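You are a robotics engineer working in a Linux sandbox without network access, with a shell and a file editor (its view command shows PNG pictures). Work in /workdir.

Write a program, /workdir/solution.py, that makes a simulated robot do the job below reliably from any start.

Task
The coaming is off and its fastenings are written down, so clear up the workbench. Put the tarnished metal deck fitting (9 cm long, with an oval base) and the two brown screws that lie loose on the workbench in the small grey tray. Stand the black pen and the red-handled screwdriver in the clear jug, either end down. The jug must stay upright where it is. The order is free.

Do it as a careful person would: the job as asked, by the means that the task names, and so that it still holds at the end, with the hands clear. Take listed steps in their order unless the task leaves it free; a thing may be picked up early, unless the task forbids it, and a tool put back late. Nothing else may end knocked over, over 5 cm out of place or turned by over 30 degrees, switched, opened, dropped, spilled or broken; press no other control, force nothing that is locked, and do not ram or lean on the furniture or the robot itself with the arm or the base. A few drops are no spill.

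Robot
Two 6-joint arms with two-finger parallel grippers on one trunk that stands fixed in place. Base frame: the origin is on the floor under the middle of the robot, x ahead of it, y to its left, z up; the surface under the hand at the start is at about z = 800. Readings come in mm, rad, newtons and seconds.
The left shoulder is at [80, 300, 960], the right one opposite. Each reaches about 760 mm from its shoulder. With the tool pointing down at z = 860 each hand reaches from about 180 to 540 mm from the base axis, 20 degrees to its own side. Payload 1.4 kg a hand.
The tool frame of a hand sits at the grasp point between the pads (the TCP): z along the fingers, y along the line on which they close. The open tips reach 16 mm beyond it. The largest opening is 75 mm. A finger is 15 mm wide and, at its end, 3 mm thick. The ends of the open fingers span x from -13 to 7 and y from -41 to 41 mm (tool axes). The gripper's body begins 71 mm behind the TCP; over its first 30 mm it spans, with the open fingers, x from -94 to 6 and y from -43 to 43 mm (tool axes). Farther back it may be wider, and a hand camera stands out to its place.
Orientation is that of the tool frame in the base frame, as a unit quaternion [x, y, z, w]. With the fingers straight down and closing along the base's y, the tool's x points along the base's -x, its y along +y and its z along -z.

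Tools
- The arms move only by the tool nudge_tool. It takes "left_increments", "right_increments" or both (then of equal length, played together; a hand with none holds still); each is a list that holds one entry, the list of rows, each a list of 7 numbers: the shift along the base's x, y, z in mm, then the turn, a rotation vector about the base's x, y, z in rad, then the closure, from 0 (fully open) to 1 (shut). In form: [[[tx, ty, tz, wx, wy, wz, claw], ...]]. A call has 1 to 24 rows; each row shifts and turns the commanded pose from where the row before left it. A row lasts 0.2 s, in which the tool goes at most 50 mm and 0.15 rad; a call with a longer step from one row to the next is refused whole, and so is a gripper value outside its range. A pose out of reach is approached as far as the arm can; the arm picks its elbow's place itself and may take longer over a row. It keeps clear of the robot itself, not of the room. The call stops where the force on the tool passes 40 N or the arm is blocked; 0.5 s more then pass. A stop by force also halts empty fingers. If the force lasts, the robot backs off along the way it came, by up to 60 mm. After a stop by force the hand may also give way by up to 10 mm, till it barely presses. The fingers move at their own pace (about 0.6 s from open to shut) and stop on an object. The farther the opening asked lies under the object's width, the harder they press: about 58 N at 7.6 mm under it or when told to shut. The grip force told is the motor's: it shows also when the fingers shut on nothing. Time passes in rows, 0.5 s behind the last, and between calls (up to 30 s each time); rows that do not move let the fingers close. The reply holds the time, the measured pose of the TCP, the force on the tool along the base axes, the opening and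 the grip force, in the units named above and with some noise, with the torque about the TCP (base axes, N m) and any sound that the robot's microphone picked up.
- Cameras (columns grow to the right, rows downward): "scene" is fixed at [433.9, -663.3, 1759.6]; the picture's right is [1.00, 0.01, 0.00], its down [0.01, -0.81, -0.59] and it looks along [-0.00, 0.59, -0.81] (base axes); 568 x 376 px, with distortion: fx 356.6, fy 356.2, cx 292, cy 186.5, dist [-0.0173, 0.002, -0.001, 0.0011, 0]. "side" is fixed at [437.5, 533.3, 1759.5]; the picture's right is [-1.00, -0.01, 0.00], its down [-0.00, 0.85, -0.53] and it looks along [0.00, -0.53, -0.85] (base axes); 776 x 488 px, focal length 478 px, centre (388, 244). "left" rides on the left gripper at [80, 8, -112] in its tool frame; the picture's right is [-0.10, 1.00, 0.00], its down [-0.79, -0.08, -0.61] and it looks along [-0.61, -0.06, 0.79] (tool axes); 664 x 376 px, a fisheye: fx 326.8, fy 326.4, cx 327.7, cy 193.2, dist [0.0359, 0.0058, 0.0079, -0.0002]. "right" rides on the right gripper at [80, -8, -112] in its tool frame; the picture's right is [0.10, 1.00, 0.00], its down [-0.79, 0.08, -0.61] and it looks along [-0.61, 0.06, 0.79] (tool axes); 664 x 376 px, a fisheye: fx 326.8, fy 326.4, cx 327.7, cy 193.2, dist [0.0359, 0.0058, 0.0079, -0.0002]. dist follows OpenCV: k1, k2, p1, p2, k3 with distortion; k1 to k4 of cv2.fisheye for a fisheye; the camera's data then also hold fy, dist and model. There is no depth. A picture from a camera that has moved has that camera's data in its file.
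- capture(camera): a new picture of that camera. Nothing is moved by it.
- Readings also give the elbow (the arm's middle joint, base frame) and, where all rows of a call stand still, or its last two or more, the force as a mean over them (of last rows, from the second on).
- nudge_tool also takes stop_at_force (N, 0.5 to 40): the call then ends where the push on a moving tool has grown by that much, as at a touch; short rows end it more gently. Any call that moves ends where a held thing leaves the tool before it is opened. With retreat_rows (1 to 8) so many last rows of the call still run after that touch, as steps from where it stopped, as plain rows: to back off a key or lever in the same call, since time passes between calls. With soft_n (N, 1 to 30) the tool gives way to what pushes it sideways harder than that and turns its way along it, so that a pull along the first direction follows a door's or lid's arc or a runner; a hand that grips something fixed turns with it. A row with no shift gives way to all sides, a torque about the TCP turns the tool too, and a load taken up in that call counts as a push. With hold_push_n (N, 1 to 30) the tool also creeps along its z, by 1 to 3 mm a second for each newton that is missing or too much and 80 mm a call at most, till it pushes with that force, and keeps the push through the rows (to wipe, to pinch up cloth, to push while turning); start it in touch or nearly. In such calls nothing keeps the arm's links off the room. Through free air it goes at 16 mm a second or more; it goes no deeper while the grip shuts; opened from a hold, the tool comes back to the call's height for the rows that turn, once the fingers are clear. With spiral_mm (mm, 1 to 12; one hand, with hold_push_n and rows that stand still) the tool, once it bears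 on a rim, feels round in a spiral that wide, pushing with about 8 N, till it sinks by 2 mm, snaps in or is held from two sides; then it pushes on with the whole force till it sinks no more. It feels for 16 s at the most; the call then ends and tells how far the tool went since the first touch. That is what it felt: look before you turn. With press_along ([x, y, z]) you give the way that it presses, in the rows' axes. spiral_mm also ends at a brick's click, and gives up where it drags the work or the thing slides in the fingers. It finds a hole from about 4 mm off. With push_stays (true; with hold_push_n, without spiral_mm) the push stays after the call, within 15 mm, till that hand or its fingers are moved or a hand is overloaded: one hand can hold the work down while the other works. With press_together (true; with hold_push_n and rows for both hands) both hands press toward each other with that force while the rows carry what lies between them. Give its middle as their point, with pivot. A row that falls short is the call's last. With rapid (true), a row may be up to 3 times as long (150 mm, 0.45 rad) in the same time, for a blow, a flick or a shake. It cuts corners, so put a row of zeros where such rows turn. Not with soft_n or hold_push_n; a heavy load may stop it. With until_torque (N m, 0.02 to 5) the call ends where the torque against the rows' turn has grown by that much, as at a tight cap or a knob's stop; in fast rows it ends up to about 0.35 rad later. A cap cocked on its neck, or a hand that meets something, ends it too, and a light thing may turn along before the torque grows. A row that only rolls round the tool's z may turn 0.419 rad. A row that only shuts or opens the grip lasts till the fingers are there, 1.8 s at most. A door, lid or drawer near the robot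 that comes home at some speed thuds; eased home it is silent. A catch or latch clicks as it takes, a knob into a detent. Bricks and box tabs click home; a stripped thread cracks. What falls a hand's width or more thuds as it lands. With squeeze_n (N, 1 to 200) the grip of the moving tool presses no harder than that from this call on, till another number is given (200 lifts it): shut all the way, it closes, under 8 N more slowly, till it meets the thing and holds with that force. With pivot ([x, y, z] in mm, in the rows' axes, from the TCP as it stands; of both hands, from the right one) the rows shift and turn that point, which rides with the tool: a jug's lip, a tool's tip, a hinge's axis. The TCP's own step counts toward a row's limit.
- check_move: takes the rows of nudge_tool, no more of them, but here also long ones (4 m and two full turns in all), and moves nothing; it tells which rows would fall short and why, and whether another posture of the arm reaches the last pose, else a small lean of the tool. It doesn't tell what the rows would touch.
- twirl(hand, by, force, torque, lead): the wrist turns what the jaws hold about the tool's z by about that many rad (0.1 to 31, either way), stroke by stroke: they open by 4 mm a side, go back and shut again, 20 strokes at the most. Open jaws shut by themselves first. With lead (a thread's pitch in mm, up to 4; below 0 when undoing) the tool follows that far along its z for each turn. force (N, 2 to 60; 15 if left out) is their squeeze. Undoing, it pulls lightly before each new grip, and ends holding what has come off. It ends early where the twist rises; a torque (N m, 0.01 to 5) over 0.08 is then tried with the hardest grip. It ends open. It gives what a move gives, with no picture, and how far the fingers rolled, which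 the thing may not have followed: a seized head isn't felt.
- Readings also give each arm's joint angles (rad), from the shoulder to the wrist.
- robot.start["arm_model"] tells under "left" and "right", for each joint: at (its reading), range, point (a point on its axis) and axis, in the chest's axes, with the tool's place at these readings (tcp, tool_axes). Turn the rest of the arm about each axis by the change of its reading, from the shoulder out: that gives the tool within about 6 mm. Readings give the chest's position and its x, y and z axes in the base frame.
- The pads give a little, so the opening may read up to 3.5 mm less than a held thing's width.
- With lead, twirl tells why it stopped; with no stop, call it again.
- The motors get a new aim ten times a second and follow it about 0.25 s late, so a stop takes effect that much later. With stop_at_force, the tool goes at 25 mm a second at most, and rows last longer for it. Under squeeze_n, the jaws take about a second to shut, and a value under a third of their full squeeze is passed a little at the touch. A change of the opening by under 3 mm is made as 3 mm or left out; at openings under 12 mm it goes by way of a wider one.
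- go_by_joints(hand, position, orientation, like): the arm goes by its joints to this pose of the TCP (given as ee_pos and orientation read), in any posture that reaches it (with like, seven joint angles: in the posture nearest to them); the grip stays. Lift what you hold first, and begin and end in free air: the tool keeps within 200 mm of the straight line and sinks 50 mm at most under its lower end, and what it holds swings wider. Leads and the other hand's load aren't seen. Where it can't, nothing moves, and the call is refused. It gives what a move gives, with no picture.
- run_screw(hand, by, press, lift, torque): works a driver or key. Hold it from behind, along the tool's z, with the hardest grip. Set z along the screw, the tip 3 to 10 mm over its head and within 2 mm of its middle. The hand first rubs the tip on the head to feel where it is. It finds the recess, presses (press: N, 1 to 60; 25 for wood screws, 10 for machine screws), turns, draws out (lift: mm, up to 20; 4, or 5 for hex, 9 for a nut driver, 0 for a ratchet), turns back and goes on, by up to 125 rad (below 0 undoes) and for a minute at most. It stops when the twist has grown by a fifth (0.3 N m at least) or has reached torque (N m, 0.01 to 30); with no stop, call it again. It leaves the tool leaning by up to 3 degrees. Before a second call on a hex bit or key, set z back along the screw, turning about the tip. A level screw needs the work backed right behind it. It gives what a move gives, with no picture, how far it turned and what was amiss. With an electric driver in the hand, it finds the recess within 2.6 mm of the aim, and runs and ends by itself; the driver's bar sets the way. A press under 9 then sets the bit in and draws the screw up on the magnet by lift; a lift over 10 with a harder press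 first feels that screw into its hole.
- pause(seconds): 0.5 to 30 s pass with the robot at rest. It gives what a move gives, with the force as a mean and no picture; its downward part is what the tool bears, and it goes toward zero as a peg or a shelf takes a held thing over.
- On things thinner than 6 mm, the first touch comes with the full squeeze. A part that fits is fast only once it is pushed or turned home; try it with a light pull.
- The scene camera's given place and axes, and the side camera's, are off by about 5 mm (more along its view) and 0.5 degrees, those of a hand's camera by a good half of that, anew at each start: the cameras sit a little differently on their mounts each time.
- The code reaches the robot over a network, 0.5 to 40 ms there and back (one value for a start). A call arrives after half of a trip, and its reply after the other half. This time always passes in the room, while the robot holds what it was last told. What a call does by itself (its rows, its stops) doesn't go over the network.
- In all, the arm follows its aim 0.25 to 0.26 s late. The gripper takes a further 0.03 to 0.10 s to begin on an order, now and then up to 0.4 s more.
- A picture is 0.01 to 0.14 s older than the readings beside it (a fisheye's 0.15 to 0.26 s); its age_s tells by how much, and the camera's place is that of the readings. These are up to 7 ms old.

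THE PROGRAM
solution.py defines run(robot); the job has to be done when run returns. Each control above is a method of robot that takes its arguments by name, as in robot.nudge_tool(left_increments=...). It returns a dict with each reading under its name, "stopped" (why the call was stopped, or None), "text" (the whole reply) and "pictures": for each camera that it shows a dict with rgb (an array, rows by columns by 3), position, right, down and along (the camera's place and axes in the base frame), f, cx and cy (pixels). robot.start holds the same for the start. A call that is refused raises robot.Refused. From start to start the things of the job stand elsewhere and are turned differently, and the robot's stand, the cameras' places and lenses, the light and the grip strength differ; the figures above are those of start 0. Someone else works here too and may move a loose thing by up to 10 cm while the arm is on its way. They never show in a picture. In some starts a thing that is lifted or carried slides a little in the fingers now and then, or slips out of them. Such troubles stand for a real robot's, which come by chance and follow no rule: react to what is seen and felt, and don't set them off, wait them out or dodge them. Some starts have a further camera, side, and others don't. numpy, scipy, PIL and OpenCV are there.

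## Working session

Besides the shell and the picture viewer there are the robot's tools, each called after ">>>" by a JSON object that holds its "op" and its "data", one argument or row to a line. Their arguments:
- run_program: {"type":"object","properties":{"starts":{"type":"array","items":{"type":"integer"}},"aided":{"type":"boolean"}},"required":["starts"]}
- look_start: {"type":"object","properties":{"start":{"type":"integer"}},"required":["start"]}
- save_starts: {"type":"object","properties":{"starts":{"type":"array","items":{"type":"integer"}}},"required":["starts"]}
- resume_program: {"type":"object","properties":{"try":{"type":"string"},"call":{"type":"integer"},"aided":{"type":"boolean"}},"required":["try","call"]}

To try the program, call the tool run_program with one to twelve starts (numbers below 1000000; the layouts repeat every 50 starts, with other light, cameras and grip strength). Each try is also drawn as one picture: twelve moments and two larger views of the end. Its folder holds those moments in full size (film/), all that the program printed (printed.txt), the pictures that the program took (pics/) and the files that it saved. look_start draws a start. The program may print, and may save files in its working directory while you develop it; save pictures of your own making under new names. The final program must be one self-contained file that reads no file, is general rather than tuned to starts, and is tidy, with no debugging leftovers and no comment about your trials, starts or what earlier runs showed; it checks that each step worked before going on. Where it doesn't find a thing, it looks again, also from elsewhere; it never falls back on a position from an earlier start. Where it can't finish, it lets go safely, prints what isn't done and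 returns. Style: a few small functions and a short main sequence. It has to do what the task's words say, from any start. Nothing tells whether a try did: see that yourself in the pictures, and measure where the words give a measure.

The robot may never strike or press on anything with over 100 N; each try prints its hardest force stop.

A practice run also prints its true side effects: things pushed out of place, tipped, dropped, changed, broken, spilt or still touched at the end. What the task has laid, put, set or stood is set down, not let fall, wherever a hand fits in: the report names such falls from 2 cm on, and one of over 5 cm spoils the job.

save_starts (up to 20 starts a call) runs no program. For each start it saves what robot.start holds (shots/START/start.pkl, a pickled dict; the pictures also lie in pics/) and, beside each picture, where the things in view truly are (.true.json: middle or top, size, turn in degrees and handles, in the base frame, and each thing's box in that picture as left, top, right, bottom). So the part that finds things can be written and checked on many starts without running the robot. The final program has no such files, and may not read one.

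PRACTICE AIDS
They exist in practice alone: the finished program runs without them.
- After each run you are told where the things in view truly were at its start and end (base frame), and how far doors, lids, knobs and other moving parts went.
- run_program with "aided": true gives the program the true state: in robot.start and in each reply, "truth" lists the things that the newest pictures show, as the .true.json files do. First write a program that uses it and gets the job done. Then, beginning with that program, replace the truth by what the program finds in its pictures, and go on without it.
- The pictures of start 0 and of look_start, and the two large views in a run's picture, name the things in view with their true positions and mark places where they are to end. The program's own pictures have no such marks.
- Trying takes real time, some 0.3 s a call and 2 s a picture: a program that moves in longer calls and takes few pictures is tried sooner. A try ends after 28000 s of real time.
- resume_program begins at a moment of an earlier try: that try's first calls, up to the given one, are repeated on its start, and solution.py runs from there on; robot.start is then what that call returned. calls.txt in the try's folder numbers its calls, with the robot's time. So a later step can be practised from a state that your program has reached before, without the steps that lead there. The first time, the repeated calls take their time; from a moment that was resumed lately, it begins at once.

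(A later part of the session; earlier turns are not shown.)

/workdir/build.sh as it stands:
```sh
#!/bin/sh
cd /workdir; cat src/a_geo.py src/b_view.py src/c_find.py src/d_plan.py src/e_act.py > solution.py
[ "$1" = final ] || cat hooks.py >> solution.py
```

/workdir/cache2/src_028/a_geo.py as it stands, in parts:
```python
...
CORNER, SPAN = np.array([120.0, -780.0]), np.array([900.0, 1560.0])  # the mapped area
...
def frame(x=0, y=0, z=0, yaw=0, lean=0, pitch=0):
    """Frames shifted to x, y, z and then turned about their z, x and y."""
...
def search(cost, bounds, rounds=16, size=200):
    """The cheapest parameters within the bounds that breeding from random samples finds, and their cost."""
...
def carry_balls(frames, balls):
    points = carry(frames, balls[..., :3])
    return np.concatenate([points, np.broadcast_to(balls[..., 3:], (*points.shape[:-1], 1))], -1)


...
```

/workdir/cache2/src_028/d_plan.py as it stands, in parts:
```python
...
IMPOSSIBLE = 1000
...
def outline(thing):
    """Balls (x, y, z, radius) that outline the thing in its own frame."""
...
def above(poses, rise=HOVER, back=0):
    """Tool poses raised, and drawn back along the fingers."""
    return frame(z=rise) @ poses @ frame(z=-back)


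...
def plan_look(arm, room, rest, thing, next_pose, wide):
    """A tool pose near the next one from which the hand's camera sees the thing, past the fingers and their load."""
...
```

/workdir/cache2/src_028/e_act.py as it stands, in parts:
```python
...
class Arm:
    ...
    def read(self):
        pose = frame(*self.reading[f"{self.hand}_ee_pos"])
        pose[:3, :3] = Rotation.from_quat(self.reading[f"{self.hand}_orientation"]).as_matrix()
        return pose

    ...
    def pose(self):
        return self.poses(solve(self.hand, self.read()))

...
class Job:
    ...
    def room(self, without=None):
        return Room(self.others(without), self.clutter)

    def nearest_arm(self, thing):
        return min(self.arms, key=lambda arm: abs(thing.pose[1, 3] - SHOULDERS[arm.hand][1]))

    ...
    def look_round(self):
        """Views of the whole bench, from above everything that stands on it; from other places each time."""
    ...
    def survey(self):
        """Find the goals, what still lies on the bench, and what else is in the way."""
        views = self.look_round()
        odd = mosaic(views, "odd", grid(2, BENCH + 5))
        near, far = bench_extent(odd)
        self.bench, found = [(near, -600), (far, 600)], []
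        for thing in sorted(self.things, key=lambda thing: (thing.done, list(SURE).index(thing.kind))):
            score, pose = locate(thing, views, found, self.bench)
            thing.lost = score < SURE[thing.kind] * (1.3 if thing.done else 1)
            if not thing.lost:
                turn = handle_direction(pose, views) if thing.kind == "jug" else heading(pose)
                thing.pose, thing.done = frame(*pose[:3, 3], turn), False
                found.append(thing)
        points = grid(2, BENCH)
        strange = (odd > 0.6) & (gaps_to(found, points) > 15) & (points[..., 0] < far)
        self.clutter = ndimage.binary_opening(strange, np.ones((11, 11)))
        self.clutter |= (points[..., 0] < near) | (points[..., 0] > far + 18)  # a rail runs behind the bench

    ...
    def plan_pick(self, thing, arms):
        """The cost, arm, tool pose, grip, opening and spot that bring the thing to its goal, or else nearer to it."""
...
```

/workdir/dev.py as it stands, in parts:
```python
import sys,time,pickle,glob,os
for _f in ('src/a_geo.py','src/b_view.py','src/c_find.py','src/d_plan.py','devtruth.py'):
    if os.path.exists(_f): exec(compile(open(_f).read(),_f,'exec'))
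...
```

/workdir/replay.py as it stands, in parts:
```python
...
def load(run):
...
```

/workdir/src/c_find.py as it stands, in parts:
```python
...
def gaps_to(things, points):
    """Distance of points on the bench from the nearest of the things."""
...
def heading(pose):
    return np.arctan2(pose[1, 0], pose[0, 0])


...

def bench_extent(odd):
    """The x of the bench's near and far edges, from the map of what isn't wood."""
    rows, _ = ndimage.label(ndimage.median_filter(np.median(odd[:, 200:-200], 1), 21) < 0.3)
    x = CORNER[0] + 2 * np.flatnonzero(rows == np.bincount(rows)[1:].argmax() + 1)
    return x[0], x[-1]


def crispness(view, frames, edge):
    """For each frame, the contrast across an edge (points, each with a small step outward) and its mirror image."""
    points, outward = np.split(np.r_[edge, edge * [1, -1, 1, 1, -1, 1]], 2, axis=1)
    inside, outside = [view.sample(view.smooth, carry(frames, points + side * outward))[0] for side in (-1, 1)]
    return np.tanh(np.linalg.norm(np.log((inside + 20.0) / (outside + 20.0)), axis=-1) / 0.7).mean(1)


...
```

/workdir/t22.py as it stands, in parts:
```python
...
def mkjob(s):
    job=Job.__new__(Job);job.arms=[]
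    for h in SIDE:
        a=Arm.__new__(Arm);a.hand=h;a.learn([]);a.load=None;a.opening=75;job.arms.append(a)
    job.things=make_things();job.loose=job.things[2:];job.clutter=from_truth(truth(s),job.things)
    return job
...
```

```bash
cd /workdir && export OMP_NUM_THREADS=1 OPENBLAS_NUM_THREADS=1; python3 - <<'E'
p='src/c_find.py';s=open(p).read()
old=s[s.index("def bench_extent"):s.index("def crispness")]
new='''def bench_extent(odd):
    """The x of the bench's near and far edges, from the map of what isn't wood. Things may fill most of a row."""
    wood = ndimage.median_filter((odd[:, 140:-140] < 0.3).mean(1), 21)
    rows, _ = ndimage.label(wood > 0.1)
    bench = rows == np.bincount(rows)[1:].argmax() + 1
    return CORNER[0] + 2 * np.array([np.argmax(bench & (wood > 0.5)), np.flatnonzero(bench)[-1]])


'''
open(p,'w').write(s.replace(old,new))
E
cat > t76.py <<'E'
import pickle
exec(open('replay.py').read().split("if __name__")[0])
O=pickle.load(open('cache2/odds.pkl','rb'))
E=np.array([bench_extent(np.float32(o)) for o in O.values()])
print('far res',np.percentile((E[:,1]-604+25)%50-25,[0,5,50,95,100]),'depth',np.percentile(E[:,1]-E[:,0],[0,5,50,95,100]))
R=[]
for (k,o),(n,f) in zip(O.items(),E):
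    o=np.float32(o);share=ndimage.median_filter((o[:,140:-140]<0.3).mean(1),21);x=120+2*np.arange(len(share))
    R.append((share[(x>n+14)&(x<f-14)].min().round(2),k))
R.sort();print(R[:8])
ims=[np.uint8(255*np.float32(O[k])[:330][::-1,::-1].clip(0,1)) for _,k in R[:6]]
Image.fromarray(np.vstack([np.hstack(ims[i:i+2]) for i in (0,2,4)])).save('cache2/odd.png')
E
python3 t76.py; python3 replay.py 029_start175 | tail -8
```

```text
far res [-8. -6. -4.  0.  2.] depth [412. 418. 422. 426. 428.]
[(np.float64(0.4), ('023_start33', 0)), (np.float64(0.4), ('029_start177', 0)), (np.float64(0.41), ('022_start27', 0)), (np.float64(0.42), ('023_start33', 1)), (np.float64(0.42), ('026_start105', 0)), (np.float64(0.42), ('028_start133', 0)), (np.float64(0.43), ('023_start32', 0)), (np.float64(0.43), ('028_start132', 0))]
[184. 602.]
tray 0.73 [407. 244.] 80
screwdriver 0.84 [ 428. -178.] -74
jug 0.86 [480.  -1.] -11
pen 1.43 [ 352. -292.] 74
fitting 0.95 [526. 186.] 109
screw 0.7 [391.  83.] 6
screw 0.67 [304. 159.] 158
```

View /workdir/cache2/odd.png

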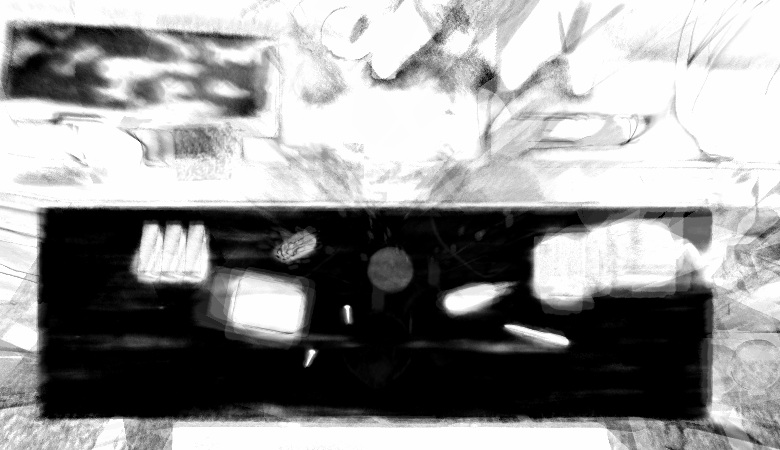

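```bash
cd /workdir; cat > t77.py <<'E'
import glob,re,collections,numpy as np,sys
G=collections.defaultdict(list)
for d in sorted(sum([glob.glob('runs/'+a+'_*') for a in sys.argv[1:]],[])):
    try: ev=open(d+'/events.txt').read().split('\n')
    except: continue
    for l in ev:
        m=re.search(r'find (\w+) v(\d+) (\S+) \(\S+\) (done|off\((.*?)\))?.*',l)
        if not m: continue
        kind,s=m.group(1),float(m.group(3));close='reg' in l
        if m.group(4)=='done': G[kind,'done'].append((s,d[5:]));continue
        if not m.group(5): continue
        off=np.array(m.group(5).split(','),float);ok=np.hypot(*off[:2])<15
        G[kind,('close' if close else 'survey')+('' if ok else ' WRONG')].append((s,d[5:]+('' if ok else str(off))))
for k,v in sorted(G.items()):
    v.sort(reverse=k[1]=='done' or 'WRONG' in k[1]);print(*k,len(v),'median %.2f'%np.median([x[0] for x in v]),[(a,b.replace('start','')) for a,b in v[:4]])
E
python3 t77.py 022 023 024 026 028; grep SURE src/e_act.py | head -1
```

```text
fitting close 56 median 1.38 [(0.79, '024_70'), (0.93, '026_104'), (0.94, '024_70'), (1.04, '026_110')]
fitting done 55 median 0.36 [(0.53, '026_129'), (0.53, '022_28'), (0.52, '023_39'), (0.52, '023_30')]
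fitting survey 55 median 1.11 [(0.68, '024_70'), (0.79, '022_28'), (0.82, '024_51'), (0.84, '022_1')]
jug close 109 median 0.74 [(0.48, '028_132'), (0.52, '022_24'), (0.52, '023_32'), (0.57, '024_82')]
jug survey 110 median 0.65 [(0.44, '024_71'), (0.46, '026_129'), (0.47, '024_82'), (0.47, '026_121')]
pen close 94 median 1.54 [(1.1, '022_26'), (1.17, '024_54'), (1.2, '022_28'), (1.2, '024_54')]
pen done 56 median 0.39 [(0.53, '028_132'), (0.52, '022_24'), (0.49, '024_54'), (0.49, '022_25')]
pen survey 54 median 1.21 [(0.78, '024_54'), (0.84, '026_104'), (0.86, '026_105'), (0.88, '022_28')]
screw close 112 median 0.76 [(0.26, '022_28'), (0.29, '024_78'), (0.36, '022_28'), (0.46, '024_51')]
screw done 116 median 0.14 [(0.29, '028_137'), (0.29, '028_137'), (0.28, '028_136'), (0.28, '028_136')]
screw survey 104 median 0.67 [(0.43, '024_80'), (0.45, '024_54'), (0.45, '026_100'), (0.46, '023_37')]
screwdriver close 86 median 1.19 [(0.84, '022_2'), (0.91, '022_28'), (0.92, '024_78'), (0.98, '024_89')]
screwdriver close WRONG 1 median 0.64 [(0.64, '022_2[  20.  -42. -179.]')]
screwdriver done 57 median 0.20 [(0.28, '024_66'), (0.24, '028_137'), (0.24, '024_70'), (0.23, '026_129')]
screwdriver survey 53 median 0.89 [(0.71, '022_28'), (0.74, '023_37'), (0.75, '026_100'), (0.75, '028_137')]
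tray close 163 median 0.95 [(0.78, '026_104'), (0.78, '026_110'), (0.79, '022_1'), (0.79, '028_117')]
tray close WRONG 1 median 0.76 [(0.76, '024_71[19. -6.  0.]')]
tray survey 110 median 0.66 [(0.5, '028_115'), (0.51, '022_28'), (0.53, '026_110'), (0.54, '023_31')]
SURE = {"tray": 0.4, "screwdriver": 0.5, "jug": 0.28, "pen": 0.52, "fitting": 0.6, "screw": 0.28}  # least scores
```

```bash
cd /workdir && export OMP_NUM_THREADS=1 OPENBLAS_NUM_THREADS=1; python3 - <<'E'
p='src/e_act.py';s=open(p).read()
s=s.replace('''        views = self.look_round()
        odd = mosaic''','''        least = 1 if self.views else 0.75  # at first, every thing is sure to lie on the bench
        views = self.look_round()
        odd = mosaic''')
s=s.replace("(1.3 if thing.done else 1)","(1.3 if thing.done else least)")
open(p,'w').write(s)
E
grep -h "MOVED" runs/02[1-8]_*/events.txt | awk '$NF>25 && $(NF-2)+0<830' | sed 's/ \+/ /g' | awk '{k=$3" "$4; n[k]++} END{for(k in n) print k,n[k]}'; cat devtruth.py 2>/dev/null | head -40; cat dev.py | head -30; cat truth.py
```

```text
fairlead [433. 1
fairlead [479. 1
fairlead [532. 1
fairlead [485. 1
fairlead [359. 1
old bronze 69
fairlead [440. 1
screw tray 2
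fairlead [505. 1
fairlead [388. 1
fairlead [511. 1
fairlead [679. 1
fairlead [535. 1
fairlead [507. 1
fairlead [541. 1
fairlead [536. 1
fairlead [495. 1
fairlead [565. 1
fairlead [514. 1
fairlead [496. 1
fairlead [566. 1
black pen 43
red screwdriver 34
fairlead [498. 1
fairlead [475. 1
fairlead [447. 1
fairlead [402. 1
fairlead [499. 1
fairlead [453. 1
fairlead [333. 1
fairlead [598. 1
fairlead [482. 2
fairlead [477. 1
fairlead [449. 1
fairlead [617. 1
fairlead [600. 1
fairlead [483. 1
# dev helpers: things and clutter from the truth list (exec after src files)
def make_things():
    tray, jug = Thing("tray", 130, 90, 0), Thing("jug", 120, 120, 0)
    return [tray, jug, Thing("screw", 37, 10, 4, tray), Thing("screw", 37, 10, 4, tray), Thing("fitting", 86, 35, 3, tray),
            Thing("pen", 132, 12, 5.5, jug), Thing("screwdriver", 133, 26, 13, jug)]
NAMES={'tray':'screw tray','jug':'measuring jug','screw':'old bronze screw','fitting':'fairlead','pen':'black pen','screwdriver':'red screwdriver'}
def true_pose(thing,t):
    yaw=np.radians(t['yaw']);P=frame(*t['centre'][:2],BENCH+thing.level,yaw)
    if thing.kind=='jug': P=P@frame(-20)
    if thing.kind=='pen': P=P@frame(yaw=np.pi)
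    return P
def from_truth(T,things):
    used=set()
    for th in things:
        for i,t in enumerate(T):
            if t['name']==NAMES[th.kind] and i not in used: used.add(i);th.pose=true_pose(th,t);break
    clutter=np.zeros((450,780),np.uint8)
    for t in T:
        if t['name'] in ('battery pack','battery charger','wooden wedge'):
            l,w,_=t['size'];P=carry(frame(*t['centre'],np.radians(t['yaw'])),np.array([[l,w,0],[l,-w,0],[-l,-w,0],[-l,w,0]])/2)[:,:2]
            cv2.fillConvexPoly(clutter,np.round((P-CORNER)/2).astype(np.int32)[:,::-1],1)
            if t['name']=='battery pack': x=t['centre'][0];clutter[int((x+140-120)/2):]=1;clutter[:int((x-290-120)/2)]=1
    return clutter>0
import sys,time,pickle,glob,os
for _f in ('src/a_geo.py','src/b_view.py','src/c_find.py','src/d_plan.py','devtruth.py'):
    if os.path.exists(_f): exec(compile(open(_f).read(),_f,'exec'))
from mont import mont
np.set_printoptions(suppress=True,precision=2,linewidth=200)
def read_pose(r,h):
    T=np.eye(4);T[:3,3]=r[h+'_ee_pos'];T[:3,:3]=Rotation.from_quat(r[h+'_orientation']).as_matrix();return T
def view_of(l,error=np.zeros(6)):
    h=l['cam']
    return View(l['pic'],h,solve(h,read_pose(l['read'],h)),l['read'][h+'_gripper_width'],error) if h in SIDE else View(l['pic'],error=error)
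def light_view(pic,hand,joints,opening,error):
    v=View.__new__(View);fm=View.find_marks;View.find_marks=lambda s:None
    try: v.__init__(pic,hand,joints,opening,error)
    finally: View.find_marks=fm
    return v
def load2(s):
    D,T=pickle.load(open(f'cache2/{s}.pkl','rb'));return [light_view(*d) for d in D],T
def starts2(): return sorted(int(os.path.basename(f)[:-4]) for f in glob.glob('cache2/*.pkl'))
def load_run(d):
    V,T,F=pickle.load(open(f'runs/{d}/log.pkl','rb'))[:3]
    return V,T,F
def draw_thing(im,view,kind,pose,col=(0,255,0),s=1):
    L,W={'tray':(130,90),'jug':(120,120),'screw':(37,10),'fitting':(86,35),'pen':(132,12),'screwdriver':(133,26)}[kind]
    b=outline(Thing(kind,L,W,0))
    if kind in('tray','jug'): pts=b[::6,:3]
    else: pts=np.array([(-L/2,-W/2,0),(L/2,-W/2,0),(L/2,W/2,0),(-L/2,W/2,0),(L/2+6,0,0)])
    for p in view.project(carry(pose,pts)): cv2.circle(im,tuple(int(x) for x in (p+.5)*s),1,col,-1)
import json,glob,pickle,sys
def truth(s):
    seen={}
    out=[]
    for f in sorted(glob.glob(f'shots/{s}/pics/*.true.json')):
        for t in json.load(open(f))['things']:
            k=(t['name'],tuple(t.get('centre',[])))
            if k not in seen:
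                seen[k]=1; out.append(t)
    return out
if __name__=='__main__':
  for s in map(int,sys.argv[1:]):
    d=pickle.load(open(f'shots/{s}/start.pkl','rb'))
    print('==',s,list(d['pictures']),d['left_ee_pos'],d['right_ee_pos'],d['chest position'], 'scene',d['pictures']['scene']['position'],d['pictures']['scene']['rgb'].shape,d['pictures']['left']['rgb'].shape,d['pictures']['left']['f'])
    for t in sorted(truth(s),key=lambda t:t['name']):
        if any(k in t['name'] for k in ['cord','plug','button']): continue
        print('   ',t['name'],t.get('centre'),t.get('size'),t.get('yaw'),t.get('tilt'),t.get('foot_top_z'),t.get('handles',''))
```

```bash
cd /workdir && grep -h "TROUBLE" runs/02[2-8]_*/events.txt | sed 's/^ *[0-9.]* //' | sort | uniq -c | sort -rn; cat runs/02[79]_*/printed.txt | sort | uniq -c
```

```text
      3 TROUBLE put the fitting has slipped out
      3 TROUBLE plan_put there is no room for the pen
      3 TROUBLE pick the screwdriver isn't in the fingers
      3 TROUBLE pick the screw isn't in the fingers
      2 TROUBLE pick the pen isn't in the fingers
      1 TROUBLE put the screwdriver has slipped out
      1 TROUBLE put the pen has slipped out
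      1 TROUBLE pick there is no good grip on the fitting
      1 not done: the fitting isn't known to be in the tray
      1 not done: the pen isn't known to be in the jug
      1 not done: the screwdriver isn't known to be in the jug
      1 the pen isn't in the fingers
      1 the screwdriver has slipped out
      1 the screwdriver isn't in the fingers
      1 there is no room for the pen
```

```bash
cd /workdir && export OMP_NUM_THREADS=1 OPENBLAS_NUM_THREADS=1; cat > t78.py <<'E'
exec(open('t22.py').read().split("if __name__")[0])
def gaps(job,th):
    b=carry_balls(th.pose,outline(th));b=b[b[:,2]<835] if th.kind!='jug' else b
    g={}
    for o in job.things:
        if o is not th: g[o.kind]=min(g.get(o.kind,999),(gaps_to([o],b[None,:,:3])[0]-b[:,3]).min())
    d=cv2.distanceTransform(np.uint8(~job.clutter),cv2.DIST_L2,5)*2;c=np.round((b[:,:2]-CORNER)/2).astype(int)
    g['clutter']=(d[c[:,0],c[:,1]]-b[:,3]).min();return g
if __name__=='__main__':
    import collections;G=collections.defaultdict(list);X=collections.defaultdict(list)
    for s in range(40):
        job=mkjob(s)
        for th in job.things:
            X[th.kind].append(th.pose[:2,3])
            for k,v in gaps(job,th).items(): G[th.kind,k].append(v)
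    for k in X: print(k,np.min(X[k],0).round(),np.max(X[k],0).round(),{b:np.sort(v)[:2].round().tolist() for (a,b),v in G.items() if a==k and min(v)<60})
E
python3 t78.py
```

```text
tray [332. 142.] [633. 361.] {'screw': [15.0, 31.0], 'fitting': [34.0, 46.0], 'clutter': [14.0, 16.0]}
jug [ 408. -184.] [650.  20.] {'screw': [43.0, 46.0], 'fitting': [25.0, 42.0], 'pen': [17.0, 24.0], 'screwdriver': [32.0, 52.0], 'clutter': [20.0, 30.0]}
screw [233. -74.] [650. 343.] {'tray': [15.0, 31.0], 'jug': [43.0, 46.0], 'screw': [17.0, 17.0], 'fitting': [26.0, 38.0], 'clutter': [-5.0, -3.0]}
fitting [464.  -3.] [712. 276.] {'tray': [31.0, 34.0], 'jug': [25.0, 42.0], 'screw': [26.0, 38.0], 'clutter': [16.0, 18.0]}
pen [ 354. -388.] [704. -97.] {'jug': [17.0, 24.0], 'screwdriver': [33.0, 33.0], 'clutter': [16.0, 18.0]}
screwdriver [ 284. -401.] [572. -45.] {'jug': [32.0, 52.0], 'pen': [33.0, 33.0], 'clutter': [-13.0, -9.0]}
```

```bash
cd /workdir && export OMP_NUM_THREADS=1 OPENBLAS_NUM_THREADS=1; cat > t79.py <<'E'
exec(open('t78.py').read().split("if __name__=='__main__':\n    import")[0])
RANGE={'tray':([325,135],[640,370]),'jug':([400,-190],[655,25]),'screw':([228,-80],[655,350]),'fitting':([440,-10],[718,285]),'pen':([340,-395],[710,-90]),'screwdriver':([275,-410],[590,-40])}
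def synth(n):
    rng=np.random.default_rng(n);job=mkjob(n%40)
    for th in job.things:
        old=th.pose
        for _ in range(200):
            p=np.clip(old[:2,3]+rng.normal(0,25 if th.kind=='jug' else 45,2),*RANGE[th.kind]);th.pose=frame(*p,old[2,3],rng.uniform(-np.pi,np.pi))
            g=gaps(job,th)
            if g.pop('clutter')>14 and min(g.values())>(15 if th.kind=='screw' else 22): break
        else: th.pose=old
    return job
if __name__=='__main__':
  for n in range(int(sys.argv[1]),int(sys.argv[2])):
    job=synth(n);out=[];left=list(job.loose)
    for rnd in range(2):
      for th in list(left):
        near=job.nearest_arm(th),job.nearest_arm(th.goal)
        c,arm,pose,grip,op,spot=job.plan_pick(th,[a for a in job.arms if a in near]);txt=f'{th.kind[:6]} {c:.0f}{"" if spot.is_goal else "b"}'
        try: plan_look(arm,job.room(),job.room(th),th,above(pose),False)
        except Trouble: txt+=' NOLOOK'
        if c>=IMPOSSIBLE: txt+=f' FAIL{rnd} {th.pose[:2,3].round()} {np.degrees(heading(th.pose)):.0f} '+str({k:round(v) for k,v in gaps(job,th).items() if v<50})
        else: left.remove(th);th.pose=frame(300,0,700) if True else None;job.things.remove(th)
        out.append(txt)
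    print(n,' | '.join(out),flush=True)
E
nohup python3 t79.py 100 220 > cache2/t79.txt 2>&1 &
sleep 2; ./build.sh; echo built
```

```text
built
```

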